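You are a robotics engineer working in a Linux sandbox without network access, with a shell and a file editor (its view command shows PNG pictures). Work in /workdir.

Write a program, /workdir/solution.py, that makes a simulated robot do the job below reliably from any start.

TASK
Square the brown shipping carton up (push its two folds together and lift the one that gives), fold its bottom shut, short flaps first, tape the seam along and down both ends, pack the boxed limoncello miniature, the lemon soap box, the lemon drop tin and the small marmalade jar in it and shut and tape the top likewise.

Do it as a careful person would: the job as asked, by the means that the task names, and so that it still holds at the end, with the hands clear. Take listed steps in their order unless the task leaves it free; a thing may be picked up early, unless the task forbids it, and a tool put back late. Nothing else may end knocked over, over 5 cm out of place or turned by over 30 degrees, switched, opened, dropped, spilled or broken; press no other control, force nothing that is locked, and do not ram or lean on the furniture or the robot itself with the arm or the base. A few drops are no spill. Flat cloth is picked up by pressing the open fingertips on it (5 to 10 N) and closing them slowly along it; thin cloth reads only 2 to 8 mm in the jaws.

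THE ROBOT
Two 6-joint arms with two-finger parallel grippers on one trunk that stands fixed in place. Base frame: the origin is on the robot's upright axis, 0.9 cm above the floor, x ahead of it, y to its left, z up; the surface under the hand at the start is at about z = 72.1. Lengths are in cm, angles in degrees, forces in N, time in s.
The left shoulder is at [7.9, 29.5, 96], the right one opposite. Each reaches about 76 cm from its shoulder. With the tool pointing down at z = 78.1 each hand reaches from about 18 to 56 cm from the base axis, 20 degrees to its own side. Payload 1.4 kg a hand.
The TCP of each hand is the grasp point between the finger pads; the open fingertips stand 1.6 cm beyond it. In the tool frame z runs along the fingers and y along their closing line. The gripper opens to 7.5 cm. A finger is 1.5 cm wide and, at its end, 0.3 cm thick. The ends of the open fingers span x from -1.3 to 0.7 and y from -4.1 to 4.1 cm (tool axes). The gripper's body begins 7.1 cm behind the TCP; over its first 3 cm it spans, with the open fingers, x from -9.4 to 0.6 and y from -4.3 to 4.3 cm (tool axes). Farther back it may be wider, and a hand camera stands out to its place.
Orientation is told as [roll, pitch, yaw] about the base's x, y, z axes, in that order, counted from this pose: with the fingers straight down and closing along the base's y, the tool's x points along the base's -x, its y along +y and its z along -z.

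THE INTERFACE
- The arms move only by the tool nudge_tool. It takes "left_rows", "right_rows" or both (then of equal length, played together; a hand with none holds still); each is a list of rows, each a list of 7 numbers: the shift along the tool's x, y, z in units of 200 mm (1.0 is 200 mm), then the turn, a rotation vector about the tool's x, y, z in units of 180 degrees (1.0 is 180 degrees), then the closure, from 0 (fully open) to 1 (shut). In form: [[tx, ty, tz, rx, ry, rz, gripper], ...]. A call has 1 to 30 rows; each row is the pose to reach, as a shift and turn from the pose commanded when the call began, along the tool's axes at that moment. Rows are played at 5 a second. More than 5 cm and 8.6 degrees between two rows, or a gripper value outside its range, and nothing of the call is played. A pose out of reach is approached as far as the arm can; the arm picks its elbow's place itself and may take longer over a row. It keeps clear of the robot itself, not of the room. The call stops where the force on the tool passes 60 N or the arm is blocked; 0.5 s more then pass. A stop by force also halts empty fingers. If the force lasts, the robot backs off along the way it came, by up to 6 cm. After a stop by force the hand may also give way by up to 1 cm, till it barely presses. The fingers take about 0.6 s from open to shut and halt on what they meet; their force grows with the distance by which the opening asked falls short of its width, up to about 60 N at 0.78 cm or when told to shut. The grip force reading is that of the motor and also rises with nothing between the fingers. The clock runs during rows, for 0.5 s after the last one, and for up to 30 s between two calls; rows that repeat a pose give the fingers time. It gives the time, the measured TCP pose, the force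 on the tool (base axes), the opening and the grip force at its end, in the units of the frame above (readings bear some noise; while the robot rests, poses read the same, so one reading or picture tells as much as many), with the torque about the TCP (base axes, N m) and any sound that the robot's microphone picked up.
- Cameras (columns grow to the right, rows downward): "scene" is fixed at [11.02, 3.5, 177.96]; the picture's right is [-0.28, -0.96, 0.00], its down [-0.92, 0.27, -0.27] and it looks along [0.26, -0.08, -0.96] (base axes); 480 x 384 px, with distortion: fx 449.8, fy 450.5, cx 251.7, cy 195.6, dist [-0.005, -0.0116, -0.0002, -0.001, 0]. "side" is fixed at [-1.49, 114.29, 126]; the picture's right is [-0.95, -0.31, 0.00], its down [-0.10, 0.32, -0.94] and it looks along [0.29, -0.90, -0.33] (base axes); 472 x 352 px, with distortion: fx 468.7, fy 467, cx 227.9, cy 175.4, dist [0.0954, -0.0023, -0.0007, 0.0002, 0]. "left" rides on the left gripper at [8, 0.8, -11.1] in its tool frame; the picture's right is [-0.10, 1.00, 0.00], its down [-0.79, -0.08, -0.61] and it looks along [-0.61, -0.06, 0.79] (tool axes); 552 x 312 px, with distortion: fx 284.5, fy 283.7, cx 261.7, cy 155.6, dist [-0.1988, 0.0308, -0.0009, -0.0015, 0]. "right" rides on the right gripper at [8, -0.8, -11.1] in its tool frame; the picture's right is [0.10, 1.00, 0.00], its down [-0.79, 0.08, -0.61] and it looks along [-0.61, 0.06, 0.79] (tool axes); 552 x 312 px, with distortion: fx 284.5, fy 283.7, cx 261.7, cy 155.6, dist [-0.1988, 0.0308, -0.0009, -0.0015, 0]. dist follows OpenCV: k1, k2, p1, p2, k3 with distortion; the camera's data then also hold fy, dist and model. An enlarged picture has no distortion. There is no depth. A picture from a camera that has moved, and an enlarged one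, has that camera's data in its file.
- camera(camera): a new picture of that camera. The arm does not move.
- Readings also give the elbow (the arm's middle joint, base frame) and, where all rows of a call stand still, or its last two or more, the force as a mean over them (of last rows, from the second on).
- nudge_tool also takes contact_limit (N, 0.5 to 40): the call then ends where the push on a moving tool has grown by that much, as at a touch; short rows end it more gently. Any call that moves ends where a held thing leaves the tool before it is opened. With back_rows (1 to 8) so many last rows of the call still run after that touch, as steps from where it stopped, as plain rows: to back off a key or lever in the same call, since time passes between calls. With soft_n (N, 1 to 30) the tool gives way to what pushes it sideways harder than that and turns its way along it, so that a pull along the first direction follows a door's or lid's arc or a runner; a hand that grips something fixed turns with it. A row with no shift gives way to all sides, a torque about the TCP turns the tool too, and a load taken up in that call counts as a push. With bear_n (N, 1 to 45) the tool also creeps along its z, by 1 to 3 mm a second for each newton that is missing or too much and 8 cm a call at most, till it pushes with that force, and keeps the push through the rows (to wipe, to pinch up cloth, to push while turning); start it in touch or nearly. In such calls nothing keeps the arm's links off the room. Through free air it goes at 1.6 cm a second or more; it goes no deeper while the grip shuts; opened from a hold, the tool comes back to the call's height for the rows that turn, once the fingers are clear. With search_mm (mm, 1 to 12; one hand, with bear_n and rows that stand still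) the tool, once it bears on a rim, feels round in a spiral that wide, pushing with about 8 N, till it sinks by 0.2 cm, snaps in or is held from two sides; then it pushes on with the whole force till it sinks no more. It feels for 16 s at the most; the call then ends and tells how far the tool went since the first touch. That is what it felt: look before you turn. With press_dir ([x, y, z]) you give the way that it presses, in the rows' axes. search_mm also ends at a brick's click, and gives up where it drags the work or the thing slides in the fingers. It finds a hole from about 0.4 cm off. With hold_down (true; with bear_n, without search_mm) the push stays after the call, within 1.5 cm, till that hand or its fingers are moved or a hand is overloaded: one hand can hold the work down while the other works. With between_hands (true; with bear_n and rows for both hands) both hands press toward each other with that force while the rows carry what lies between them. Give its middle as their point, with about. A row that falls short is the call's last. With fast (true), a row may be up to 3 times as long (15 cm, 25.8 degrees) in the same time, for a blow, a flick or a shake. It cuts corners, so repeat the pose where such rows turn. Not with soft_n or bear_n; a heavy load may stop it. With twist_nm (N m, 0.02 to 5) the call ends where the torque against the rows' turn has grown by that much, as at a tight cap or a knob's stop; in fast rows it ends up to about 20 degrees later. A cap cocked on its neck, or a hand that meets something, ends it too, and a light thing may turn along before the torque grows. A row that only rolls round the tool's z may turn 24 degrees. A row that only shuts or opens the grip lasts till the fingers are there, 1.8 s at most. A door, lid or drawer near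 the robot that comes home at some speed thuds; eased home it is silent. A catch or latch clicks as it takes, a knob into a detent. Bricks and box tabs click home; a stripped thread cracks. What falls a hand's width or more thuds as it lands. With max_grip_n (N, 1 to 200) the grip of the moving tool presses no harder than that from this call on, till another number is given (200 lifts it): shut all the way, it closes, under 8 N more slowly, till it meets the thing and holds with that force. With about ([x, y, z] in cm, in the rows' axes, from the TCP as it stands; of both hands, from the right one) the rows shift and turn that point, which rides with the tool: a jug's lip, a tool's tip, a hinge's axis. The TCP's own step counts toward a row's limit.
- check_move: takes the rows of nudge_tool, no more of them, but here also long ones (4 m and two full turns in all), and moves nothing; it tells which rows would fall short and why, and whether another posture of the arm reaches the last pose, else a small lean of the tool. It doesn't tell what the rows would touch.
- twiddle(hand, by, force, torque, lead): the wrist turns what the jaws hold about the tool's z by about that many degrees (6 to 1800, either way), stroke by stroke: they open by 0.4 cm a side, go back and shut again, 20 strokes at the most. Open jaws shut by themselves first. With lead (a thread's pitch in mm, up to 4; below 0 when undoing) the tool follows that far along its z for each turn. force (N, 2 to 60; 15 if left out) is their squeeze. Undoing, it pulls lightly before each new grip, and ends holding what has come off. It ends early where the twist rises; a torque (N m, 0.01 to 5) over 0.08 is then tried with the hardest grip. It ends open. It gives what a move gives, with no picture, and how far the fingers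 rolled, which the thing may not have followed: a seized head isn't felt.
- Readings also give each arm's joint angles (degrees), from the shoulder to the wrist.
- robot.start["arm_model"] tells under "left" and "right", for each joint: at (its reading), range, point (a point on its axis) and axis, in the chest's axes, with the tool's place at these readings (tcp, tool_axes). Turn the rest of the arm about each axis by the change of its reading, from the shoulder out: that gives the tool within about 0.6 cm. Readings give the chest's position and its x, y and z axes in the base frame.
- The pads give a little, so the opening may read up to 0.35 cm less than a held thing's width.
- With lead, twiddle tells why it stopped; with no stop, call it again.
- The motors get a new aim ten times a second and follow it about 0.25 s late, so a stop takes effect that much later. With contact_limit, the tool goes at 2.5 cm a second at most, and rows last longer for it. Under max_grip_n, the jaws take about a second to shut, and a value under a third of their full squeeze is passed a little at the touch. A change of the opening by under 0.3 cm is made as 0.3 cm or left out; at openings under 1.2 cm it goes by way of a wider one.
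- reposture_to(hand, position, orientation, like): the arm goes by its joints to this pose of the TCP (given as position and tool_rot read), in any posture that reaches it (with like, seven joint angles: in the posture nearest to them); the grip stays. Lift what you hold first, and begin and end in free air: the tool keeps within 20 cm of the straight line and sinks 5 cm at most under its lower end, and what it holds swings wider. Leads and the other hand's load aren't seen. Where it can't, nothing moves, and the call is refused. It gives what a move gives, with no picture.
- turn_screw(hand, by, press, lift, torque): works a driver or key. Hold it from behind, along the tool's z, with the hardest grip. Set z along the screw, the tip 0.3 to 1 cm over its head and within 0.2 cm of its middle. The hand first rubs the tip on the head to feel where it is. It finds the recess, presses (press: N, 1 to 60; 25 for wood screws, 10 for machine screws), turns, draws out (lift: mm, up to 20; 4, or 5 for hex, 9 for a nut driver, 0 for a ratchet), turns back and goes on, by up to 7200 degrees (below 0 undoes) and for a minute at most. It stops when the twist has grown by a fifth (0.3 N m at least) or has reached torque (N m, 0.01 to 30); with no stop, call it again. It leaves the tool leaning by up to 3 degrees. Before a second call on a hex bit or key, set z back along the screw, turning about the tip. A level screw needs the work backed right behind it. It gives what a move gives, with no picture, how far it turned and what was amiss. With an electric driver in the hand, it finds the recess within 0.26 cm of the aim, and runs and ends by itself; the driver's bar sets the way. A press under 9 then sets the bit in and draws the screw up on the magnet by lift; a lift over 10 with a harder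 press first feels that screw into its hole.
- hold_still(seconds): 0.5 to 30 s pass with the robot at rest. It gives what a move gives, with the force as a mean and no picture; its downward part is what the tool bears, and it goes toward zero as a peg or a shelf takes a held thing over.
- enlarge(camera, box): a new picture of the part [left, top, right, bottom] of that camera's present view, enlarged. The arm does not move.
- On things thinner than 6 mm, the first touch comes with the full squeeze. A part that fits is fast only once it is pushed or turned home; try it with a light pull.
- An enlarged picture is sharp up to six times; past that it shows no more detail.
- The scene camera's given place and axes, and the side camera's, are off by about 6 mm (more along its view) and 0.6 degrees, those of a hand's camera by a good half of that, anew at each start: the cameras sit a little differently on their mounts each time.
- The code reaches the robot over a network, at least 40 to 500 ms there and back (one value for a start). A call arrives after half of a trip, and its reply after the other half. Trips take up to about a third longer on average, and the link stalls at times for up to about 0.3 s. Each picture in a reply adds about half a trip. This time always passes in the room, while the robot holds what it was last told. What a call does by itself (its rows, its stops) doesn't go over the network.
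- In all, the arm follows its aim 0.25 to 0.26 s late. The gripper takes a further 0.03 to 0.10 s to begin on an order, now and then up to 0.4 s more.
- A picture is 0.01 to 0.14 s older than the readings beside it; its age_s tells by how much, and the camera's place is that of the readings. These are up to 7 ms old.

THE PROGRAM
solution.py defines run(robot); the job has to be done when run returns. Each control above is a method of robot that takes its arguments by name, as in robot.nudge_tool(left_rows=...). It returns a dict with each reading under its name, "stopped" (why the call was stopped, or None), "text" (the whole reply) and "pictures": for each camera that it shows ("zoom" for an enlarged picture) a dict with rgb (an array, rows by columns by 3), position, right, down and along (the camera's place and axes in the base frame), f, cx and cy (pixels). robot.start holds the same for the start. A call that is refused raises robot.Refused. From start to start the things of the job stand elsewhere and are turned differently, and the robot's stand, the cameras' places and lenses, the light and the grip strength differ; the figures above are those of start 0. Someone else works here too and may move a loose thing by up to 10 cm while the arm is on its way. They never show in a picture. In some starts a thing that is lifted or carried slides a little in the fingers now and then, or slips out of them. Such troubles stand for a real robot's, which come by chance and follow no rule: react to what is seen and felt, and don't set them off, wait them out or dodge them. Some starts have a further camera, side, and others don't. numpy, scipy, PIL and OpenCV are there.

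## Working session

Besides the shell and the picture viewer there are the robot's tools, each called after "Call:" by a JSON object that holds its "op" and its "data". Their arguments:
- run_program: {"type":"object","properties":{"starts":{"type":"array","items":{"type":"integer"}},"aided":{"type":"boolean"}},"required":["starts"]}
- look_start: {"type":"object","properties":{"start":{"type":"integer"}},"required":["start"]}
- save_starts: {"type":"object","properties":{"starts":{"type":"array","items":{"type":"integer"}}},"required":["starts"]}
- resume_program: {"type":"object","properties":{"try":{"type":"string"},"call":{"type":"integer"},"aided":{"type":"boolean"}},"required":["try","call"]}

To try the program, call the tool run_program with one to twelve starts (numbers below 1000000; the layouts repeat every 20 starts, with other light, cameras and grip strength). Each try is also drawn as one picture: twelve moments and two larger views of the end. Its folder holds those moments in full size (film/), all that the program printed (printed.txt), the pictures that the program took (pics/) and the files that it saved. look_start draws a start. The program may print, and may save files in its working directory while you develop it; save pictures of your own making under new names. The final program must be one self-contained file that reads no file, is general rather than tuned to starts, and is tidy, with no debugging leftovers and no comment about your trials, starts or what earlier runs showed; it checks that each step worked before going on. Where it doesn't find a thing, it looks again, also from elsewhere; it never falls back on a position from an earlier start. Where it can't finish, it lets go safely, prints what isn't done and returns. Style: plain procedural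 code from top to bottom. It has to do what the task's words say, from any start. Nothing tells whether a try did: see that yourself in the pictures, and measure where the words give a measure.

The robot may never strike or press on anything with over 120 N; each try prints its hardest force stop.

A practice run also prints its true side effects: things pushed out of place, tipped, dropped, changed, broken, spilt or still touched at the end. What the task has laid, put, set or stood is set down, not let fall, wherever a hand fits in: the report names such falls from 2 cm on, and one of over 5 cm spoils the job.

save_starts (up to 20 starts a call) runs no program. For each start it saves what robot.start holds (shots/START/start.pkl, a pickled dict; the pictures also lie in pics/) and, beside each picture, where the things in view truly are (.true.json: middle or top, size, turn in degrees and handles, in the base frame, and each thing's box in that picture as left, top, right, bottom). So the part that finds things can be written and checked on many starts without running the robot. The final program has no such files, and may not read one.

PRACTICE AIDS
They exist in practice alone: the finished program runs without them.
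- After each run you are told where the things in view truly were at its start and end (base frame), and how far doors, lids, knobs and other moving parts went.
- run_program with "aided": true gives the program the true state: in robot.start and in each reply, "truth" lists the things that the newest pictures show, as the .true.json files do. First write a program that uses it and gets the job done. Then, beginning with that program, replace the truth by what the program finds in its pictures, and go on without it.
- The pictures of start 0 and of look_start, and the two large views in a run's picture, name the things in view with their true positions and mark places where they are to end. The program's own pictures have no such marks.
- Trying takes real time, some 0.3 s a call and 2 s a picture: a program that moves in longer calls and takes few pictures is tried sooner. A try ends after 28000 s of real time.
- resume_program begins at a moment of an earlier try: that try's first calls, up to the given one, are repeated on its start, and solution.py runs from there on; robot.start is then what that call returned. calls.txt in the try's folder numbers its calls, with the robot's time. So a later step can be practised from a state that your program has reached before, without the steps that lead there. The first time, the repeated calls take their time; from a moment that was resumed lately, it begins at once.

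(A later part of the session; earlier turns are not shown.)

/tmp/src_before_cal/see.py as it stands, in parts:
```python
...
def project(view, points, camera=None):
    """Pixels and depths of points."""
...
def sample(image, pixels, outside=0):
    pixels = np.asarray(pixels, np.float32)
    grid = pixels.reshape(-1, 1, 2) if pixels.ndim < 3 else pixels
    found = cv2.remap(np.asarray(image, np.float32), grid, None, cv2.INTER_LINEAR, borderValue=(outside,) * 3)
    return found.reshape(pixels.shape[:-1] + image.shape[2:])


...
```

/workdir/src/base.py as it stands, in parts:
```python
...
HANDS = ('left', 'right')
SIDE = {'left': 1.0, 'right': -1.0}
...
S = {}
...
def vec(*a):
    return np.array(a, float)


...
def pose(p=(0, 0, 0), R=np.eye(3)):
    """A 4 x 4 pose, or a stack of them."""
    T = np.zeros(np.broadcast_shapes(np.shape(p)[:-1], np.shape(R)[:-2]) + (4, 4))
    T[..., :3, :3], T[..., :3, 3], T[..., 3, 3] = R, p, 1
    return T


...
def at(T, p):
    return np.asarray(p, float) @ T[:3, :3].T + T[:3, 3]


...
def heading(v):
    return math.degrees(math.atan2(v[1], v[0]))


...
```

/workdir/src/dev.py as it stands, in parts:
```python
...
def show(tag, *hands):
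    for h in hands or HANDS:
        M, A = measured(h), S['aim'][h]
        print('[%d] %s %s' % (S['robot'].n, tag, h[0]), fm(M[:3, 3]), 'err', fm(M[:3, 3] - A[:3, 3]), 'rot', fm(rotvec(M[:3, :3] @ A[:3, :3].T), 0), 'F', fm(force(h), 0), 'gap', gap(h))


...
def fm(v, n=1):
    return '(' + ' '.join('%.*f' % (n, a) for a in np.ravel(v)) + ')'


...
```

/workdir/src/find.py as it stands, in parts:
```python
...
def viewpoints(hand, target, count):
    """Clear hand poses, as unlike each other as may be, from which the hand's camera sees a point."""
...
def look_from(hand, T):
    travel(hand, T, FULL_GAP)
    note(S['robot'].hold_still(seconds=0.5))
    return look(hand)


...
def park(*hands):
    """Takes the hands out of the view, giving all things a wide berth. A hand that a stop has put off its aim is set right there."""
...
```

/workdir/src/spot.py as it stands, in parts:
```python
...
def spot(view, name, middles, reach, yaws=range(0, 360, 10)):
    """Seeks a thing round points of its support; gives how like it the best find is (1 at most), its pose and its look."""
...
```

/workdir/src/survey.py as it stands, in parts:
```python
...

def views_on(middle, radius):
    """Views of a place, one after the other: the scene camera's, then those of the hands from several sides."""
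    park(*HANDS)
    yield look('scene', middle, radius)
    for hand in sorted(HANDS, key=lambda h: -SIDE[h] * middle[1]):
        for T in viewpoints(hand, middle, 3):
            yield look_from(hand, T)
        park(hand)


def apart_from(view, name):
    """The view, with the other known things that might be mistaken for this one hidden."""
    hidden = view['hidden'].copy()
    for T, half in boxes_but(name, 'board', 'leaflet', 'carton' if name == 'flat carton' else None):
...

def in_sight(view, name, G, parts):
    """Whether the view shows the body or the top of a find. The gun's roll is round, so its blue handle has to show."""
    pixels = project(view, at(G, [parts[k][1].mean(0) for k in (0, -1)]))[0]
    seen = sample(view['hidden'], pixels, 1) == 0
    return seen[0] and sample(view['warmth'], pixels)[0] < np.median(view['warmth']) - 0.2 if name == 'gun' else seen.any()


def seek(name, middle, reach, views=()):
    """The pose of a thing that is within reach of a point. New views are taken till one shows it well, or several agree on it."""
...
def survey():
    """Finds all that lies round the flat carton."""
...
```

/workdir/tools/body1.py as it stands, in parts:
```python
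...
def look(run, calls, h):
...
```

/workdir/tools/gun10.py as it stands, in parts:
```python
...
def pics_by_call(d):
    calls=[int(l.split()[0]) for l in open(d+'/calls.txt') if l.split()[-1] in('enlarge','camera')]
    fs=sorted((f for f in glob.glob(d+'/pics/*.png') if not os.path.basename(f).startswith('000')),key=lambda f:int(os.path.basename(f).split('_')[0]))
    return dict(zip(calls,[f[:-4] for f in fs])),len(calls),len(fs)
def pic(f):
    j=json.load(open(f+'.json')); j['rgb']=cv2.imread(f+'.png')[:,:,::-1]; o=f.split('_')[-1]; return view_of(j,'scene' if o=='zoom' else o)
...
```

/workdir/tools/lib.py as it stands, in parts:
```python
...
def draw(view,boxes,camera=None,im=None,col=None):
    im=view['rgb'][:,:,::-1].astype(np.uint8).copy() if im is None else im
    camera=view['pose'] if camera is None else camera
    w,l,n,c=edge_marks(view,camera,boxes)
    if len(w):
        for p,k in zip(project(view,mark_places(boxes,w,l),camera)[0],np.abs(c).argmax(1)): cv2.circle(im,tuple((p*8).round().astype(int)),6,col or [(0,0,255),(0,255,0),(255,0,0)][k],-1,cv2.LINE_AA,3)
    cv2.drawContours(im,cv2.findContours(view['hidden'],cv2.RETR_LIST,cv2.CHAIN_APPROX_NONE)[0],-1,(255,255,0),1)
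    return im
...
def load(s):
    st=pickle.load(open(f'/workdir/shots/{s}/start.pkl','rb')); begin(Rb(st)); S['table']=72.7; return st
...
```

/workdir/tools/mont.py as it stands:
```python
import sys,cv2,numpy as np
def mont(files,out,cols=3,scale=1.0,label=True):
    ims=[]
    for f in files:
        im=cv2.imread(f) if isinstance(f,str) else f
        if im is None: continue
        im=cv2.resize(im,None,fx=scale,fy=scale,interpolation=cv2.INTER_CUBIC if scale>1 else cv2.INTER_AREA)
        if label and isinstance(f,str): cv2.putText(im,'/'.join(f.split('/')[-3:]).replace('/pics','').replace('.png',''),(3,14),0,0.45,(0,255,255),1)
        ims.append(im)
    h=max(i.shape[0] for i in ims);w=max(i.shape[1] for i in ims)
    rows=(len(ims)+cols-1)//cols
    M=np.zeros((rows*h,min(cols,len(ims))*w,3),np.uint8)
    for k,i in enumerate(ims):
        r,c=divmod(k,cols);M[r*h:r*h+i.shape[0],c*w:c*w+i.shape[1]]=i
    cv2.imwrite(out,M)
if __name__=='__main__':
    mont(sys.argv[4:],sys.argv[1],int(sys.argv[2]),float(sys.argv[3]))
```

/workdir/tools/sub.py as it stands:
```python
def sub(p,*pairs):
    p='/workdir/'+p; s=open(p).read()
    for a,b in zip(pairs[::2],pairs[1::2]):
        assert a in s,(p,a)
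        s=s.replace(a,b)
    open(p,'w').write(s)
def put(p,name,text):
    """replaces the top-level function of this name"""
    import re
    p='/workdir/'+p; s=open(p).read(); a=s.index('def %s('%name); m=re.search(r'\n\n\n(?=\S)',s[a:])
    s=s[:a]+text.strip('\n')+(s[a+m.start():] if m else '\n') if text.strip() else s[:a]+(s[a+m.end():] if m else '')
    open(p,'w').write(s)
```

```bash
cd /workdir && cat runs/121_start162/log.txt | head -60; cat src/main.py; cat tools/lib.py
```

```text
   seek gun scene 0.36 (10.3 -53.6 72.0) 160 False 6
   seek gun scene 0.37 (10.3 -53.8 72.0) 162 False 6
   seek gun right 0.73 (38.2 -71.3 72.0) -3 True 6
   squaring place (46 -28 -116) 5.9 room 2.3; now (36 -30 -95) -6.2
   drag left right (46 -28 -116)
   squaring place (46 -28 -116) 5.9 room 2.3; now (38 -30 -94) -4.4
   edge right (47 -30 -120)
   squaring place (46 -28 -116) 5.9 room 2.3; now (47 -32 -121) -0.0
   edge right (47 -28 -120)
   squaring place (46 -28 -116) 5.9 room 2.3; now (47 -27 -115) 4.4
   calibrated on 18 of 18 tips 4 cost 43 table 71.82
   calibrated on 18 of 18 tips 4 cost 31 table 71.86
   seek gun scene 0.36 (9.4 -54.1 71.9) 173 False 6
   seek gun scene 0.36 (9.2 -54.3 71.9) 175 False 6
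   seek gun right 0.56 (38.4 -71.8 71.9) -101 False 6
   seek gun right 0.79 (38.7 -72.1 71.9) -4 False 6
   seek gun right 0.77 (38.4 -71.8 71.9) -6 False 6
Trouble: the gun is not to be seen
   FAILED [138] seek:1108 < survey:1173 < get_ready:2430
   seek gun scene 0.36 (9.4 -54.1 71.9) 173 False 6
   seek gun scene 0.36 (9.3 -54.3 71.9) 173 False 6
   seek gun right 0.57 (38.4 -71.8 71.9) -100 False 6
   seek gun right 0.79 (38.8 -72.0 71.9) -5 False 6
   seek gun right 0.77 (38.4 -71.8 71.9) -108 False 6
Trouble: the gun is not to be seen
   FAILED [159] seek:1108 < survey:1173 < get_ready:2427
   seek gun scene 0.36 (9.4 -54.1 71.9) 173 False 6
   seek gun scene 0.36 (9.3 -54.3 71.9) 173 False 6
   seek gun right 0.57 (38.4 -71.8 71.9) -100 False 6
   seek gun right 0.79 (38.8 -72.0 71.9) -4 False 6
   seek gun right 0.77 (38.4 -71.8 71.9) -107 False 6
Trouble: the gun is not to be seen
   FAILED [180] seek:1108 < survey:1173 < get_ready:2427
   seek gun scene 0.36 (9.4 -54.1 72.0) 173 False 6
   seek gun scene 0.36 (9.3 -54.3 72.0) 173 False 6
   seek gun right 0.56 (38.4 -71.8 72.0) -100 False 6
   seek gun right 0.79 (38.8 -72.0 72.0) -5 False 6
   seek gun right 0.77 (38.4 -71.8 72.0) -108 False 6
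Trouble: the gun is not to be seen
   FAILED [201] seek:1108 < survey:1173 < get_ready:2427
   seek gun scene 0.36 (9.4 -54.1 72.0) 173 False 6
   seek gun scene 0.36 (9.3 -54.3 72.0) 173 False 6
   seek gun right 0.57 (38.4 -71.8 72.0) -98 False 6
   seek gun right 0.79 (38.8 -72.0 72.0) -5 False 6
   seek gun right 0.77 (38.4 -71.8 72.0) -108 False 6
Trouble: the gun is not to be seen
   FAILED [222] seek:1108 < survey:1173 < get_ready:2427
Not done: find the things, square the carton, fold the bottom shut, tape the bottom, pack the goods, fold the top shut, tape the top, put the tape gun back
# ---------------------------------------------------------------- the job

def get_ready():
    """Finds all things, and calibrates arms and cameras on the flat carton."""
    see_flat_carton(on_bench((40, -20)), 40, 1)
    survey()
    place_flat_carton(4)
    calibrate()
    survey()
    S['gun home'] = S['poses']['gun']


def let_go(hands=HANDS):
    """Lays back what the hands hold and takes them clear of everything."""
    for hand in hands:
        T = measured(hand)
        away = eased(hand, shifted(T, (0, SIDE[hand], 3)) @ pose((0, 0, -4))) if clearance(hand, T)[1] < 4 else T
        if S['held'][hand] is None:
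            release(hand, gap(hand) + 2, [away])
        else:
            move(speed=6, **{hand: [T, away]})
    park(*(hand for hand in HANDS if S['held'][hand] is None))
    if S['held']['right'] is not None and 'gun' not in S['things']:
        lay_gun()
    elif any(load is not None for load in S['held'].values()):
        set_down(*S['taken'])
    park(*HANDS)


def take_stock():
    """Sees how the carton stands after a step was broken off, and where the gun lies if it has slipped."""
    K = S['carton']
    flaps = [(wall, end) for wall in WALLS for end in ENDS if ENDS[end] * K[2, 1] > 0.9 and S['folds'].get((wall, end), 0) < 75]
    see_carton(spread=2.5, angle_spread=3 if S['folds'] else 30, flaps=flaps)
    if 'gun' not in S['things']:
        G = pose(on_bench(at(S['lost at'] @ inv(GUN_GRIP), GUN_MIDDLE)))
        S['poses']['gun'], S['things']['gun'] = G, [(G, vec(25, 25, 10))]
        see_gun(30)


STEPS = (('find the things', get_ready), ('square the carton', square_up), ('fold the bottom shut', shut_bottom),
         ('tape the bottom', tape_end, 'bottom'), ('pack the goods', pack_goods), ('fold the top shut', shut_top),
         ('tape the top', tape_end, 'top'), ('put the tape gun back', put_gun_back))


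def managed(step, *details):
    """Does a step and tells whether it worked."""
    try:
        step(*details)
    except (Failed, S['robot'].Refused) as trouble:
        print('Trouble:', trouble)
        print(whence(trouble)); look()  #dev
        return False
    return True


def accomplished(step, *details):
    """Tries a step up to five times, letting go and looking at the carton after each failure."""
    for _ in range(5):
        if managed(step, *details):
            return True
        free = any(managed(let_go, hands) for hands in (HANDS, HANDS[::-1], HANDS))
        if not (free and (step is get_ready or managed(take_stock))):
            break
    return False


def run(robot):
    begin(robot)
    dev_begin(robot, STATE)  #dev
    for k, (_, *step) in enumerate(STEPS):
        if k < S.get('step', 0): continue  #dev
        if not accomplished(*step):
            print('Not done:', ', '.join(name for name, *_ in STEPS[k:]))
            return
        S['step'] = k + 1; checkpoint(str(k + 1))  #dev
    managed(let_go)
    print('The carton is packed, and taped at both ends.')
import sys,os
sys.path.insert(0,'/workdir/tools')
from mont import mont
for _p in os.environ.get('PARTS','base plan see spot find survey square handle tape close pack dev').split(): exec(compile(open(f'/workdir/src/{_p}.py').read(),_p,'exec'))
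def draw(view,boxes,camera=None,im=None,col=None):
    im=view['rgb'][:,:,::-1].astype(np.uint8).copy() if im is None else im
    camera=view['pose'] if camera is None else camera
    w,l,n,c=edge_marks(view,camera,boxes)
    if len(w):
        for p,k in zip(project(view,mark_places(boxes,w,l),camera)[0],np.abs(c).argmax(1)): cv2.circle(im,tuple((p*8).round().astype(int)),6,col or [(0,0,255),(0,255,0),(255,0,0)][k],-1,cv2.LINE_AA,3)
    cv2.drawContours(im,cv2.findContours(view['hidden'],cv2.RETR_LIST,cv2.CHAIN_APPROX_NONE)[0],-1,(255,255,0),1)
    return im
class Rb:
    def __init__(s,st): s.start=st
def load(s):
    st=pickle.load(open(f'/workdir/shots/{s}/start.pkl','rb')); begin(Rb(st)); S['table']=72.7; return st
def ck(f,s=15):
    load(s); c=pickle.load(open('/workdir/runs/'+f,'rb')); S.update(c[0]); TRUTH.clear(); TRUTH.update(c[1])
def refresh(v):
    v['rgb']=v['rgb'].astype(np.float32); soft=np.log(cv2.GaussianBlur(v['rgb'],(0,0),0.6)+8)
    v['warmth'],v['light']=soft[...,0]-soft[...,2],soft[...,:2].mean(-1)
    if v['owner']=='scene': paint(v['hidden'], v, at(PLATE[0], CUBE * (PLATE[1] + 0.5)))
    return v
def survey_of(s):
    load(s); V,T,K,z=pickle.load(open(f'/workdir/runs/0{68 if s<12 else 69}_start{s}/survey.pkl','rb'))
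    for v in V.values(): refresh(v)
    L=pickle.load(open('/workdir/tools/lay.pkl','rb'))[s]
    return V,{**L['T'],**T},L
def mapim(a):
    a=np.asarray(a)
    if a.dtype==bool: a=a*255
    a=np.clip(a,0,255).astype(np.uint8)
    a=np.dstack([a]*3) if a.ndim==2 else a[:,:,::-1]
    return a[::-1,::-1].copy()
def mp(p): return (int(MAP.shape[1]-1-(p[1]-MAP[0,0,1])/MAP_CELL),int(MAP.shape[0]-1-(p[0]-MAP[0,0,0])/MAP_CELL))
import glob
def sight(f):
    load(15); V,args,s,T,n=pickle.load(open(f,'rb')); S.update(s); TRUTH.clear(); TRUTH.update(T); S['robot'].n=n
    return [refresh(v) for v in V],args
```

```bash
cd /workdir && cat > tools/gun12.py <<'EOF'
"""gun views without sight files"""
import sys
_a=sys.argv; __name__='x'; exec(open('/workdir/tools/gun10.py').read())
d='/workdir/runs/'+_a[1]; P,a,b=pics_by_call(d); log=pickle.load(open(d+'/log.pkl','rb')); ims=[]
mid=[float(x) for x in _a[2].split(',')]
for n in map(int,_a[3:]):
    load(15); S['reading']=[r for k,r,a in log if k<=n][-1]; S['table']=mid[2]
    v=pic(P[n]); sc,G,parts=spot(v,'gun',[vec(*mid)],15)
    px=project(v,at(G,[p.mean(0) for _,p in parts]))[0]
    print(n,P[n][-9:],'%.2f'%sc,fm(G[:2,3]),'%.0f'%heading(G[:3,0]),sample(v['hidden'],px,1),sample(v['warmth'],px)[0],np.median(v['warmth']))
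    im=draw(v,[(pose((0,0,0)),vec(1,1,1))])
    for p in px: cv2.circle(im,tuple(p.astype(int)),4,(0,0,255),1)
    ims.append(im)
mont(ims,'/tmp/m%s.png'%_a[1][-3:],2)
EOF
python3 tools/gun12.py 121_start162 38,-72,72 10 131 134 137 139 127; grep -n "def viewpoints" -A22 src/*.py
```

```text
10 013_right 0.73 (38.2 -71.3) -3 [0. 0. 0. 0. 0. 0.] -0.5991826 0.035989285
131 156_right 0.56 (38.2 -71.5) 51 [1. 0. 0. 0. 0. 1.] 0.0 0.028202057
134 159_right 0.77 (38.3 -71.3) -5 [1. 0. 0. 0. 0. 0.] 0.0 0.029308796
137 162_right 0.78 (38.3 -71.7) -109 [1. 1. 0. 0. 0. 1.] 0.020734701 0.027002811
139 165_scene 0.33 (39.7 -70.8) -129 [0. 1. 1. 1. 1. 1.] -0.017261408 0.16076493
127 151_scene 0.31 (39.7 -70.8) -128 [0. 1. 1. 1. 1. 1.] -0.01754123 0.16077876
src/find.py:26:def viewpoints(hand, target, count):
src/find.py-27-    """Clear hand poses, as unlike each other as may be, from which the hand's camera sees a point."""
src/find.py-28-    q = np.random.default_rng(0).uniform((-40, -30, 35, -75, 30, -105), (85, 80, 150, 78, 150, 105), (250000, 6))
src/find.py-29-    T = tool_pose(hand, q)
src/find.py-30-    sight = target - T[:, :3, 3] - T[:, :3, :3] @ vec(8, 0, -11.1)
src/find.py-31-    far = np.linalg.norm(sight, axis=1)
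src/find.py-32-    good = ((T[:, :3, :3] @ unit((-0.5, 0, 0.87)) * sight).sum(1) > 0.99 * far) & (far > 25) & (far < 36) & (-sight[:, 2] > 0.6 * far)
src/find.py-33-    q, T = q[good], T[good]
src/find.py-34-    q = q[(clearance(hand, T, FULL_GAP)[1] > 5) & (np.abs(solve_arm(hand, T)[0] - q).max(1) < 1)]
src/find.py-35-    if len(q) < count:
src/find.py-36-        return tool_pose(hand, q)
src/find.py-37-    picks = [np.argmin(q[:, 5])]
src/find.py-38-    while len(picks) < count:
src/find.py-39-        picks.append(np.argmax(np.linalg.norm((q[:, None] - q[picks]) / q.std(0), axis=2).min(1)))
src/find.py-40-    return tool_pose(hand, q[sorted(picks, key=lambda i: q[i, 5])])
src/find.py-41-
src/find.py-42-
src/find.py-43-def look_from(hand, T):
src/find.py-44-    travel(hand, T, FULL_GAP)
src/find.py-45-    note(S['robot'].hold_still(seconds=0.5))
src/find.py-46-    return look(hand)
src/find.py-47-
src/find.py-48-
```

View /tmp/m162.png

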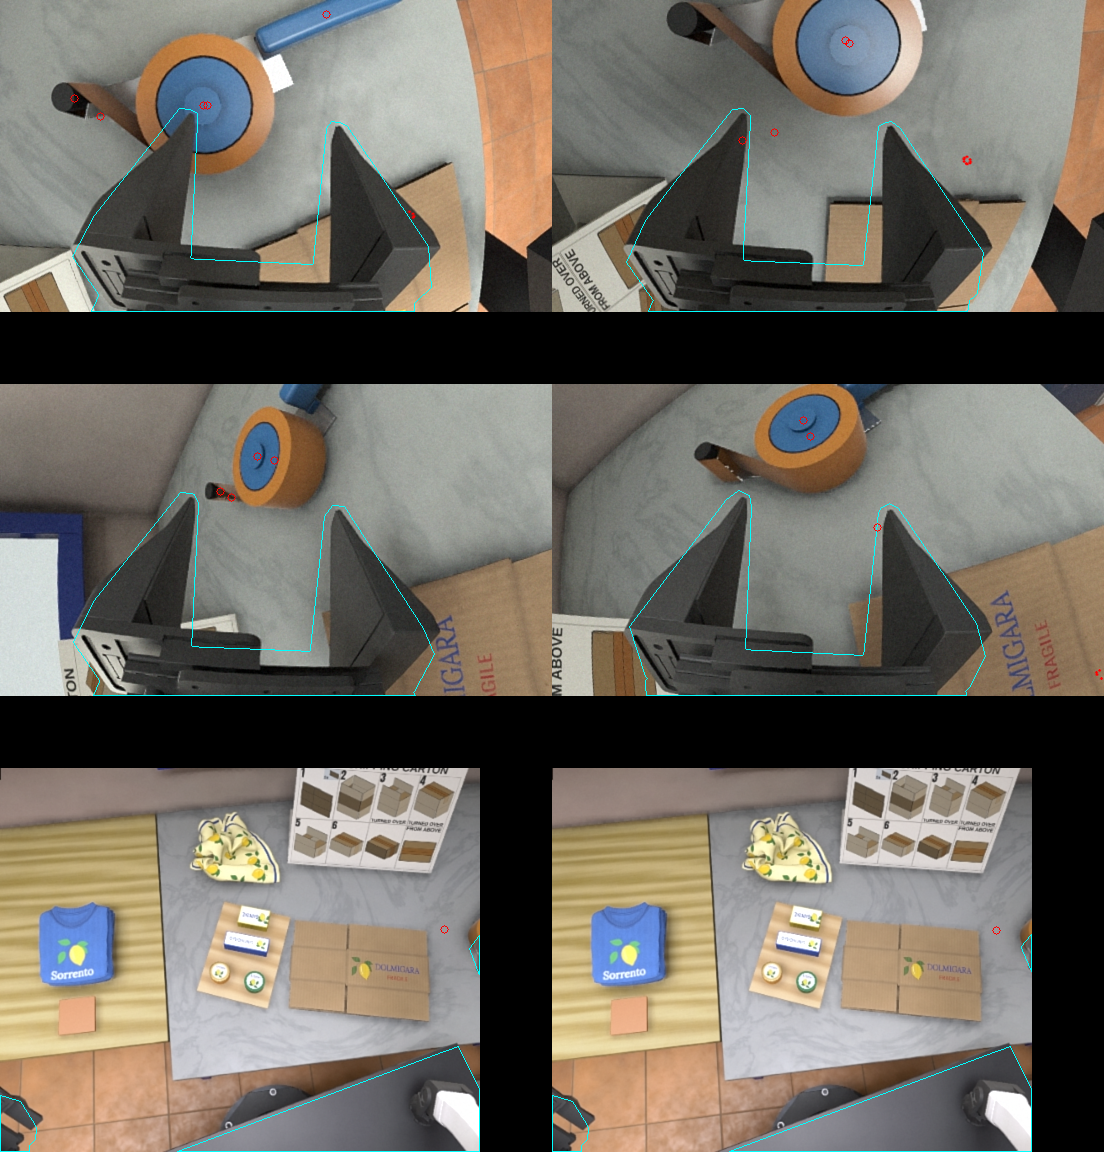

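```bash
cd /workdir && cat > /tmp/e1.py <<'EOF'
exec(open('tools/sub.py').read())
put('src/survey.py','views_on','''def views_on(middle, radius):
    """Views of a place: the scene camera's, then those of the hands from several sides, anew if the place is changed meanwhile."""
    park(*HANDS)
    yield look('scene', middle, radius)
    for hand in sorted(HANDS, key=lambda h: -SIDE[h] * middle[1]):
        for _ in range(2):
            aim = middle.copy()
            for T in viewpoints(hand, aim, 3):
                yield look_from(hand, T)
            if np.linalg.norm(middle - aim) < 3:
                break
        park(hand)
''')
put('src/survey.py','in_sight','''def in_sight(view, name, G, parts):
    """Whether the view shows the body or the top of a find. The gun's roll is round, so its blue handle has to show."""
    body = parts[0][1]
    top = 0.25 * body.mean(0) + 0.75 * body[body[:, 0] > body[:, 0].mean()].mean(0) if name == 'gun' else parts[-1][1].mean(0)
    pixels = project(view, at(G, [body.mean(0), top]))[0]
    blue = sample(view['warmth'], pixels) < np.median(view['warmth']) - 0.2
    return ((sample(view['hidden'], pixels, 1) == 0) & (blue | (name != 'gun'))).any()
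''')
EOF
python3 /tmp/e1.py; sed -i 's/,np.median(v\[.warmth.\]))$/,np.median(v["warmth"]),in_sight(v,"gun",G,parts))/' tools/gun12.py; python3 tools/gun12.py 121_start162 38,-72,72 10 131 134 137; cat src/tape.py; tail -40 runs/121_start160/log.txt
```

```text
10 013_right 0.73 (38.2 -71.3) -3 [0. 0. 0. 0. 0. 0.] -0.5991826 0.035989285 True
131 156_right 0.56 (38.2 -71.5) 51 [1. 0. 0. 0. 0. 1.] 0.0 0.028202057 False
134 159_right 0.77 (38.3 -71.3) -5 [1. 0. 0. 0. 0. 0.] 0.0 0.029308796 True
137 162_right 0.78 (38.3 -71.7) -109 [1. 1. 0. 0. 0. 1.] 0.020734701 0.027002811 False
# ---------------------------------------------------------------- the tape gun

ROLLER, ROLLER_RADIUS, ROLLER_GIVE, GUN_WEIGHT, GUN_MIDDLE = vec(10.6, -6.15, 2.9), 1.2, 0.45, 4.7, vec(-1, -0.5, 2.5)
GUN_BALLS = np.array([(*(2.8 * toward(a))[:2], 2.9, 3.1) for a in range(0, 360, 45)] + [(x, -2.75, 2.9, 1.8) for x in (-11, -14, -17.3)]
                     + [(6.5, -3.5, 2.9, 2.2)])
GUN_NOSE = np.array([(10.3, y, z, 2) for y in (-3, -6) for z in (1.5, 4.3)])
GUN_HANDLE, HOLD, END_WALL, LEGS = 2.2, 28, (LENGTH + BOARD) / 2 + ROLLER_RADIUS, {'bottom': 5.8, 'top': 4.7}
GUN_GRIP = placed((-7.2, -2.75, 0.9), rot((0, 1, 0), -20) @ down(180))


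def gun_at(point, way, pitch):
    """The gun's pose with its roller at a point, heading this way, its handle tilted forward from upright."""
    R = axes(np.cross(UP, way), -UP * math.cos(math.radians(pitch)) - way * math.sin(math.radians(pitch)))
    return placed(point, R, ROLLER)


def swing_gun(goal, wary):
    """Takes the gun by its handle from behind and slides it over the bench."""
    G = S['poses']['gun']
    grips = [placed((x, -2.75, 1.2 + abs(tilt) / 30), rot((0, 1, 0), -lean) @ rot((1, 0, 0), tilt) @ down()) for x in (-9, -12) for lean in range(0, 51, 10)
             for tilt in range(-28, 29, 7)]
    way = [shifted(G, 7 * UP)] + [between(G, goal, t) for t in np.linspace(0, 1, 5)] + [shifted(goal, 7 * UP)]
    paths = np.array(way) @ np.array(grips)[:, None]
    paths[:, (0, -1)] = eased('right', paths[:, (0, -1)])
    path = list(paths[choose('right', paths, -4 * np.abs(paths[:, 1, 2, 1]), 2, opening=6, boxes=boxes_but('gun'), touching=True)[0]])
    travel('right', path[0], 6)
    if wary and not see_close('right', 'gun'):
        return
    move(right=path[1], speed=6, wait=1)
    grip(right=0, wait=7, options={'max_grip_n': 14})
    rise = (measured('right')[2, 3] - path[1][2, 3]) * UP
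    if -0.6 < gap('right') - GUN_HANDLE < 1.3 and rise[2] < 2:
        follow(right=[shifted(T, rise + UP) for T in path[1:-1] + path[-2:-1]] + [shifted(path[-2], rise)])
        note_thing('gun', goal)
    release('right', 6, [eased('right', shifted(measured('right'), 6 * UP))])


def tip_gun_over(stance):
    """A fingertip pushes a gun that has landed on its edge back on to its side."""
    F, side = S['poses']['gun'], 2 - stance
    way = np.array([turned(F, at(F, (0, 2.9 * side, 0)), F[:3, 0], -side * angle) for angle in (0, 0, 14, 28, 42)])
    boxes = [(way @ GUN_STANCES[stance] @ T, vec(*half)) for T, half in BULK['gun']]
    S['things']['gun'] = [(T[0], half) for T, half in boxes]
    points = [at(T, (0, -side * off, 9.5)) for T, off in zip(way, (5.5, 3, 3, 3, 3))]
    paths = placed(points, slanted(range(0, 360, 15), range(0, 81, 10), range(0, 360, 30)))
    k, merit = choose('right', paths, 0, 2, opening=0.1, boxes=boxes_but('gun') + boxes, touching=True)
    print('   tip over', stance, '%.1f' % merit)  #dev
    travel('right', paths[k, 0], 0.1)
    move(speed=5, wait=4, right=list(paths[k, 1:]))


def see_gun(reach=15):
    """Finds the gun, and sees to it that it lies on its side."""
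    for _ in range(3):
        see_thing('gun', reach)
        if S['looks']['gun'] == 0:
            return
        if S['looks']['gun'] != 2:
            tip_gun_over(S['looks']['gun'])
    raise Failed('the tape gun lies on the wrong face')


def bearing(G, push=(0, 0, 0)):
    """The right hand's aim that holds the gun in this pose and pushes so with its roller."""
    return pressing('right', G @ GUN_GRIP, (GUN_WEIGHT * UP, at(inv(GUN_GRIP), GUN_MIDDLE)), (push, at(inv(GUN_GRIP), ROLLER)))


def gun_move():
    """The least shift and turn of the gun after which the right hand can take its handle with the camera to the front."""
    G = S['poses']['gun']
    moves = grid_of(range(-24, 5, 2), range(-12, 13, 2), range(-70, 81, 10))
    places = bench_pose((*G[:2, 3], heading(G[:3, 0])) + moves)
    room = room_for(places, GUN_BALLS[:, :3], 1 - np.minimum(GUN_BALLS[:, 0], 0), 'gun')
    bonus = np.minimum(room - 5, 0) - np.linalg.norm(moves * (1, 1, 0.08), axis=1) / 20 - 0.4 * moves.any(1)
    paths = np.stack([places @ pose(rise * UP) @ GUN_GRIP for rise in (0, 8)], 1)
    k = choose('right', paths, bonus, 2.2, opening=7, boxes=boxes_but('gun'), touching=True, partner=False)[0]
    if S.get('verbose') and moves[k].any(): print('   gun move', moves[k], 'room %.1f' % room[k])  #dev
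    return moves[k].any(), places[k]


def note_gun_held(balls):
    S['held']['right'] = np.column_stack([at(inv(GUN_GRIP), balls[:, :3]), balls[:, 3]])


def carry_gun(G):
    """Takes the gun through free air to a pose; here its nose, too, has to keep clear of all things."""
    note_gun_held(np.vstack([GUN_BALLS, GUN_NOSE]))
    way = route('right', measured('right'), G @ GUN_GRIP, 5)
    note_gun_held(GUN_BALLS)
    move(speed=22, right=[bearing(T @ inv(GUN_GRIP)) for T in way])


def take_gun():
    for attempt in range(6):
        see_gun()
        needed, G = gun_move()
        if needed:
            swing_gun(G, attempt < 2)
            continue
        travel('right', shifted(G, 7 * UP) @ GUN_GRIP, 7)
        if attempt > 2 or see_close('right', 'gun'):
            move(right=G @ GUN_GRIP, speed=6, wait=2)
            grip(right=0, wait=5)
            print('   gun grip', gap('right'))  #dev
            if abs(gap('right') - GUN_HANDLE) < 0.6:
                del S['things']['gun']
                note_gun_held(GUN_BALLS)
                return move(right=[bearing(shifted(G, z * UP)) for z in (1, 7)], speed=8, wait=2)
            release('right', 7, [shifted(G, 7 * UP) @ GUN_GRIP])
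    raise Failed('the tape gun cannot be taken')


def put_gun_back():
    for attempt in range(4):
        see_gun()
        distance, angle = apart(S['poses']['gun'], S['gun home'])
        if distance < 2.5 + attempt / 2 and angle < 15 + 3 * attempt:
            return
        swing_gun(S['gun home'], attempt < 1)
    raise Failed('the tape gun is not back in its place')


def lay_gun():
    """Lays the gun back where it was taken."""
    G = S['poses']['gun']
    carry_gun(shifted(G, 7 * UP))
    move(right=[bearing(shifted(G, 0.5 * UP)), G @ GUN_GRIP], speed=3, wait=2)
    release('right', 7, [shifted(G, 7 * UP) @ GUN_GRIP])
    note_thing('gun', G)


def gun_over(end, ahead, rise):
    """The gun's pose with its roller so far along the seam from the middle, and so far above it."""
    return gun_at(seam_point(end, -ahead, rise), -S['carton'][:3, 0], np.interp(ahead, (-12, -7, 10.5, 12), (13, 18, 44, 54)))


def roller_now():
    return at(measured('right') @ inv(GUN_GRIP), ROLLER)


def rips_heard():
    """The tape rips every two centimetres or so as it comes off the roll, and snaps when it is cut."""
    return S['heard'].split('snap')[0].count('rip')


def roll(end, first, last, normal, push):
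    """Presses the roller on a face of the carton and rolls it to a place or over the face's edge; tells how deep it ran."""
    miss, depths = np.zeros(3), []
    for place in np.linspace(first, last, 2 + int(math.dist(first, last) / 1.4)):
        G, near_edge = gun_over(end, *place), abs(place[0]) > 9.5 and place[1] > -1.5
        if near_edge and 'rip' not in S['heard']:
            break
        move(right=bearing(shifted(G, miss), -(5 if near_edge else push) * normal), speed=4, wait=1)
        short = at(G, ROLLER) - roller_now()
        depths.append(short @ normal)
        miss = np.clip(miss + 0.6 * (short - normal * depths[-1]), -2.5, 2.5)
        if near_edge and depths[-1] > np.median(depths) + 1:
            break
        if depths[-1] > 3:
            S['slippery'] = True
            move(right=bearing(shifted(G, 3 * normal)), speed=4)
            raise Failed('the carton gives way to the tape gun')
    return np.median(depths)


def best_hold(end, holds, bonus, stations, opening):
    """Of these poses, the one in which the left hand presses best while the gun passes these stations."""
    mates = np.array([gun_over(end, *station) @ GUN_GRIP for station in stations])
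    shut = (S['carton'], S['angle'], {**S['folds'], **{(wall, end): 90 for wall in WALLS}})
    merit = merits('left', holds[:, None].repeat(len(mates), 1), bonus, opening=opening, touching=True, partner=mates, **surroundings([shut]))
    best = np.argsort(-merit)[:400]
    aims, share = utmost('left', holds[best], (-HOLD * UP, TIP))
    k = np.argmax(merit[best] + 7 * share + 3 * np.minimum(arms_apart(aims[:, None], mates).min(1) - 7, 0))
    if S.get('verbose'): print('   hold %.1f share %.2f aim %.1f real %.1f' % (merit[best[k]] - bonus[best[k]], share[k], arms_apart(aims[k], mates).min(), 3 + clearance('left', holds[[best[k]] * len(mates)], opening, [], partner=mates)[1].min()), fm(solve_arm('left', holds[best[k]])[0], 0))  #dev
    return holds[best[k]], shut


def hold_shut(end):
    """The open fingers of the left hand, one on either side of the seam, press both long flaps down."""
    K = S['carton']
    turns = np.array([rot(UP, spin) @ rot(K[:3, 2], lean) @ axes(-UP, side * K[:3, 0]) for side in (1, -1) for lean in range(-50, 51, 5)
                      for spin in (0, -12, 12)])
    holds = placed([seam_point(end, along, 0.2) for along in (-3, -4.5)], turns).reshape(-1, 4, 4)
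    bonus = -2 * holds[:, 2, 2] - np.abs(holds[:, :3, 1] @ K[:3, 0]) + np.tile((0.3, 0), len(turns))
    T, shut = best_hold(end, holds, bonus, [(-END_WALL, 1.2), (-7, 1.2)], FULL_GAP)
    travel('left', eased('left', shifted(T, 9 * UP)), FULL_GAP)
    move(speed=4, left=eased('left', shifted(T, 4 * UP)))
    for push in (7, 14, 21, HOLD):
        height = np.clip(at(measured('left'), TIP)[2] - at(T, TIP)[2] - 2, 0, 2)
        move(speed=5, wait=1, left=pressing('left', shifted(T, height * UP), (-push * UP, TIP)))
    note_carton(*shut)
    return T


def hold_aside(end):
    """The closed fingers of the left hand press the carton down beside the way of the gun."""
    spots = [seam_point(end, along) + 6 * np.cross(UP, S['carton'][:3, 0]) for along in (-5, -2, 1, 4)]
    holds = placed(spots, edgewise(slanted(range(-170, -49, 8), range(20, 69, 8), range(0, 360, 10)), 0.58)).reshape(-1, 4, 4)
    T = best_hold(end, holds, -2 * holds[:, 2, 2], ((-7, 1.2), (-3, 1.2), (2, 1.2), (7, 1.2), (12, 1.2), (12.5, -5)), 0.1)[0]
    travel('left', eased('left', shifted(T, 3 * UP)), 0.1)
    move(left=[T] + [pressing('left', T, (-push * UP, TIP)) for push in (8, HOLD)], speed=5, wait=2)
    return T


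def cutting(end, tilt):
    """The gun's pose at the end of its run, tilted on to its blade."""
    G = gun_over(end, END_WALL, -LEGS[end])
    return turned(G, at(G, ROLLER), np.cross(UP, S['carton'][:3, 0]), tilt)


def tape_seam(end):
    """Runs the gun up one end wall, along the seam and down the other wall, and cuts the tape; tells whether all of it took."""
    hold, way, top, leg = hold_shut(end), -S['carton'][:3, 0], ROLLER_RADIUS, -LEGS[end]
    carry_gun(gun_over(end, -END_WALL - 3, -4))
    S['heard'] = ''
    for push in (4.8, 7) if S['slippery'] else (6.3, 9.5):
        move(right=bearing(gun_over(end, -END_WALL, leg)), speed=4)
        depth = roll(end, (-END_WALL, leg), (-END_WALL, top), -way, push)
        if 'rip' in S['heard']:
            break
        move(right=bearing(gun_over(end, -END_WALL - 2, -3)), speed=4)
    else:
        raise Failed('the end of the tape does not stick')
    S['heard'] = S['heard'].split('snap')[-1]
    first_leg = rips_heard()
    note_carton(shifted(S['carton'], np.clip(depth - ROLLER_GIVE, -1, 1.5) * way), S['angle'])
    roll(end, (np.clip((roller_now() - S['carton'][:3, 3]) @ way + 0.8, -9.2, -7.2), top), (-7, top), UP, max(push, 8))
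    move(left=[hold, shifted(hold, 4 * way + 6 * UP)], speed=8)
    hold, before = hold_aside(end), rips_heard()
    roll(end, (-6, top), (10.3, top), UP, max(push, 8))
    seam, drop = rips_heard() - before, seam_point(end, 0, top)[2] - roller_now()[2]
    below_edge = -2 - np.clip(drop, 0, 1)
    corner = (10.6, top), (END_WALL, top), (END_WALL + 0.7, 0), (END_WALL + 0.4, below_edge)
    move(right=[bearing(gun_over(end, *place)) for place in (corner if drop < 2 else corner[-1:])], speed=4)
    before = rips_heard() - (drop >= 2)
    roll(end, (END_WALL, below_edge), (END_WALL, leg), way, push)
    if rips_heard() == before + 1:
        roll(end, (END_WALL, leg - 0.4), (END_WALL, leg - 0.7), way, push)
    last_leg = rips_heard() - before
    for tilt in (26, 32, 38):
        move(right=[bearing(cutting(end, a), -4 * way) for a in (0, tilt)], speed=4, turn_speed=15, wait=2)
        if 'snap' in S['heard']:
            break
    move(right=[bearing(shifted(cutting(end, tilt), back * way)) for back in (0, 4)], speed=4)
    move(left=[hold, eased('left', shifted(hold, 5 * UP))], speed=8)
    print('   tape', first_leg, seam, last_leg, 'snap' in S['heard'], tilt, push)  #dev
    return min(first_leg, last_leg) >= 2 and seam >= 6 and 'snap' in S['heard']


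def tape_shows(end):
    """Whether the seam is of a warmer colour than the flaps beside it or else gleams, nearly all along."""
    view = look('scene', S['carton'][:3, 3])
    spots = at(S['carton'], grid_of(np.linspace(-9, 9, 9), ENDS[end] * HEIGHT / 2, (-6, -5, 5, 6, -0.5, 0, 0.5)))
    cues = np.array([sample(view[cue], project(view, spots)[0]) for cue in ('warmth', 'light')]).reshape(2, 9, -1)
    contrast = (np.median(cues[..., 4:], 2) - np.median(cues[..., :4], 2)).max(0)
    print('   seam', fm(contrast, 1))  #dev
    return (contrast > 0.08).sum() >= 8
   squaring place (44 -12 -110) 6.5 room 2.7; now (45 -12 -106) 6.1
[245] push_folds: (44 -18 -105) a32  sh0.74 | a31 
[260] overbend: (46 -12 -105) a86  sh0.85 | a86 
[271] overbend: (46 -11 -105) a90  sh0.82 | a90 
CHECKPOINT 2 call 272 clock 755.9
[288] carry r 0.5 3-9 to (46 -11 -120): (46 -12 -120) a88  sh0.80 | a88 
[307] carry r 0.3 0-9 to (44 -15 -46): (44 -15 -44) a86  sh0.80 | a86 
[317] bend 53: (44 -15 -45) a86 (24 2) sh0.81 | a86 lb=24 rb=1
[327] bend 60: (44 -15 -45) a86 (24 33) sh0.72 | a86 lb=24 rb=29
[355] pair (9 0 9 0 9 0) 8/17: (45 -15 -44) a86 (34) sh0.69 | a86 lb=34
[381] right (2 0 4 0) 16/16: (44 -14 -43) a91 (54) sh0.63 WIDE2 | a91 lb=64
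[414] left (4 1 6 1) 15/15: (44 -15 -37) a90 (61 67) sh0.69 | a90 lb=64 rb=65
[422] crease r 1.9/2.1: (44 -15 -36) a89  sh0.69 | a89 lb=83
[430] crease r 1.9/2.1: (44 -15 -35) a89  sh0.70 | a89 lb=82 rb=82
[449] carry r 1.9 0-9 to (44 -15 -46): (44 -16 -47) a89  sh0.67 | a89 lb=82 rb=82
[474] back (14 0 14 0) 8/16: (44 -15 -47) a89 (13 -1) sh0.64 | a89 bb=-1 fb=13 lb=83 rb=82
[516] front (7 5 13 5) 16/16: (44 -15 -43) a88 (45 12) sh0.76 | a88 bb=44 fb=12
[543] back (7 -0 8 0) 15/15: (44 -15 -43) a88 (46 44) sh0.76 | a88 bb=44 fb=46
CHECKPOINT 3 call 544 clock 1180.5
   close gun 0.71 (0.3 0.0) 2
   gun grip 2.18
   hold 2.8 share 0.83 aim 12.5 real 5.4 (49 36 79 25 86 -4)
   hold 2.4 share 1.00 aim 9.2 real 5.1 (31 51 58 45 43 -16)
   [591] heard: snap
   tape 4 9 3 True 26 6.3
   [597] stopped in row 11 (right hand): the held thing left the tool; the commanded pose is now the measured one
Trouble: a thing slipped out of the right hand
   FAILED [598] check_loads:343 < play:371 < move:391 < carry_gun:1937 < lay_gun:1973 < tape_end:2196
[607] take_stock: (44 -15 -43) a87  sh0.60 | a88 bt=3
   seek gun scene 0.47 (37.4 -69.7 71.8) 6 False 7
   seek gun right 0.51 (37.2 -69.7 71.8) 1 False 7
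   seek gun right 0.59 (37.6 -69.5 71.8) 1 False 7
   seek gun right 0.69 (37.2 -69.5 71.8) 0 True 7
   seek gun scene 0.53 (37.1 -68.7 71.8) 3 False 7
   seek gun right 0.68 (36.9 -68.7 71.8) 1 True 7
   seek gun scene 0.57 (36.7 -68.3 71.8) 1 False 7
   seek gun right 0.77 (36.7 -68.3 71.8) 0 True 7
Trouble: the tape gun lies on the wrong face
   FAILED [628] see_gun:1907 < take_stock:2459
Not done: tape the bottom, pack the goods, fold the top shut, tape the top, put the tape gun back
```

```bash
cd /workdir && grep -n "camera\|enlarge" runs/121_start160/calls.txt | tail -16; cat runs/121_start160/printed.txt | tail -5; ls runs/121_start160/film; python3 tools/gun12.py 121_start160 37,-69,71.8 $(grep "camera\|enlarge" runs/121_start160/calls.txt | tail -10 | awk '{print $1}'); grep -l "slipped out of the right" runs/1[01]*/log.txt runs/12*/log.txt | wc -l; grep -A1 "slipped out of the right" runs/1*/log.txt | grep FAILED | grep -i "gun\|tape_"
```

```text
474:474 1087.8 s enlarge
516:516 1138.3 s enlarge
543:543 1178.2 s enlarge
545:545 1180.8 s enlarge
547:547 1188.7 s camera
599:599 1310.7 s camera
607:607 1322.9 s enlarge
608:608 1323.4 s enlarge
611:611 1340.6 s camera
614:614 1358.9 s camera
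617:617 1375.0 s camera
619:619 1387.8 s enlarge
622:622 1405.5 s camera
624:624 1421.8 s enlarge
627:627 1440.2 s camera
629:629 1453.7 s camera
Trouble: a thing slipped out of the right hand
Trouble: the tape gun lies on the wrong face
Not done: tape the bottom, pack the goods, fold the top shut, tape the top, put the tape gun back
00_0s.png
01_67s.png
02_89s.png
03_160s.png
04_236s.png
05_349s.png
06_480s.png
07_697s.png
08_878s.png
09_1156s.png
10_1311s.png
11_1454s.png
607 /651_zoom 0.20 (48.7 -66.8) -74 [0. 1. 0. 0. 0. 1.] 0.08548468 0.08747363 False
608 /652_zoom 0.41 (38.3 -68.7) -32 [1. 1. 0. 1. 1. 1.] 0.025169246 0.0914495 True
611 655_right 0.34 (38.3 -71.3) -40 [0. 1. 0. 0. 0. 1.] 0.049119804 0.059762955 False
614 658_right 0.50 (37.2 -70.5) -41 [1. 1. 1. 1. 1. 1.] -0.34737676 0.057501316 True
617 661_right 0.55 (37.7 -71.2) -38 [0. 1. 0. 0. 0. 1.] -0.6957248 0.0631609 True
619 /664_zoom 0.42 (37.8 -67.7) -36 [0. 1. 0. 0. 0. 1.] 0.06492992 0.09848809 True
622 667_right 0.37 (36.7 -70.0) -22 [0. 0. 0. 0. 0. 0.] -0.5714176 0.062212467 True
624 /669_zoom 0.44 (37.5 -67.2) -36 [0. 1. 0. 0. 0. 1.] -0.0794231 0.09847784 True
627 672_right 0.43 (36.5 -69.2) -25 [0. 0. 0. 0. 0. 0.] -0.68835914 0.06375027 True
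629 674_scene 0.46 (37.3 -66.7) -33 [0. 1. 0. 0. 0. 1.] -0.59051114 0.08945942 True
6
runs/110_start128/log.txt-   FAILED [997] check_loads:336 < play:362 < move:382 < lay_gun:1916 < tape_end:2138
runs/110_start135/log.txt-   FAILED [1066] check_loads:336 < play:362 < move:382 < take_gun:1897 < tape_end:2135
runs/116_start154/log.txt-   FAILED [936] check_loads:343 < play:371 < move:391 < take_gun:1948 < tape_end:2186
runs/116_start157/log.txt-   FAILED [1014] check_loads:343 < play:371 < move:391 < take_gun:1948 < tape_end:2186
runs/121_start160/log.txt-   FAILED [598] check_loads:343 < play:371 < move:391 < carry_gun:1937 < lay_gun:1973 < tape_end:2196
runs/121_start165/log.txt-   FAILED [945] check_loads:343 < play:371 < move:391 < take_gun:1955 < tape_end:2193
```

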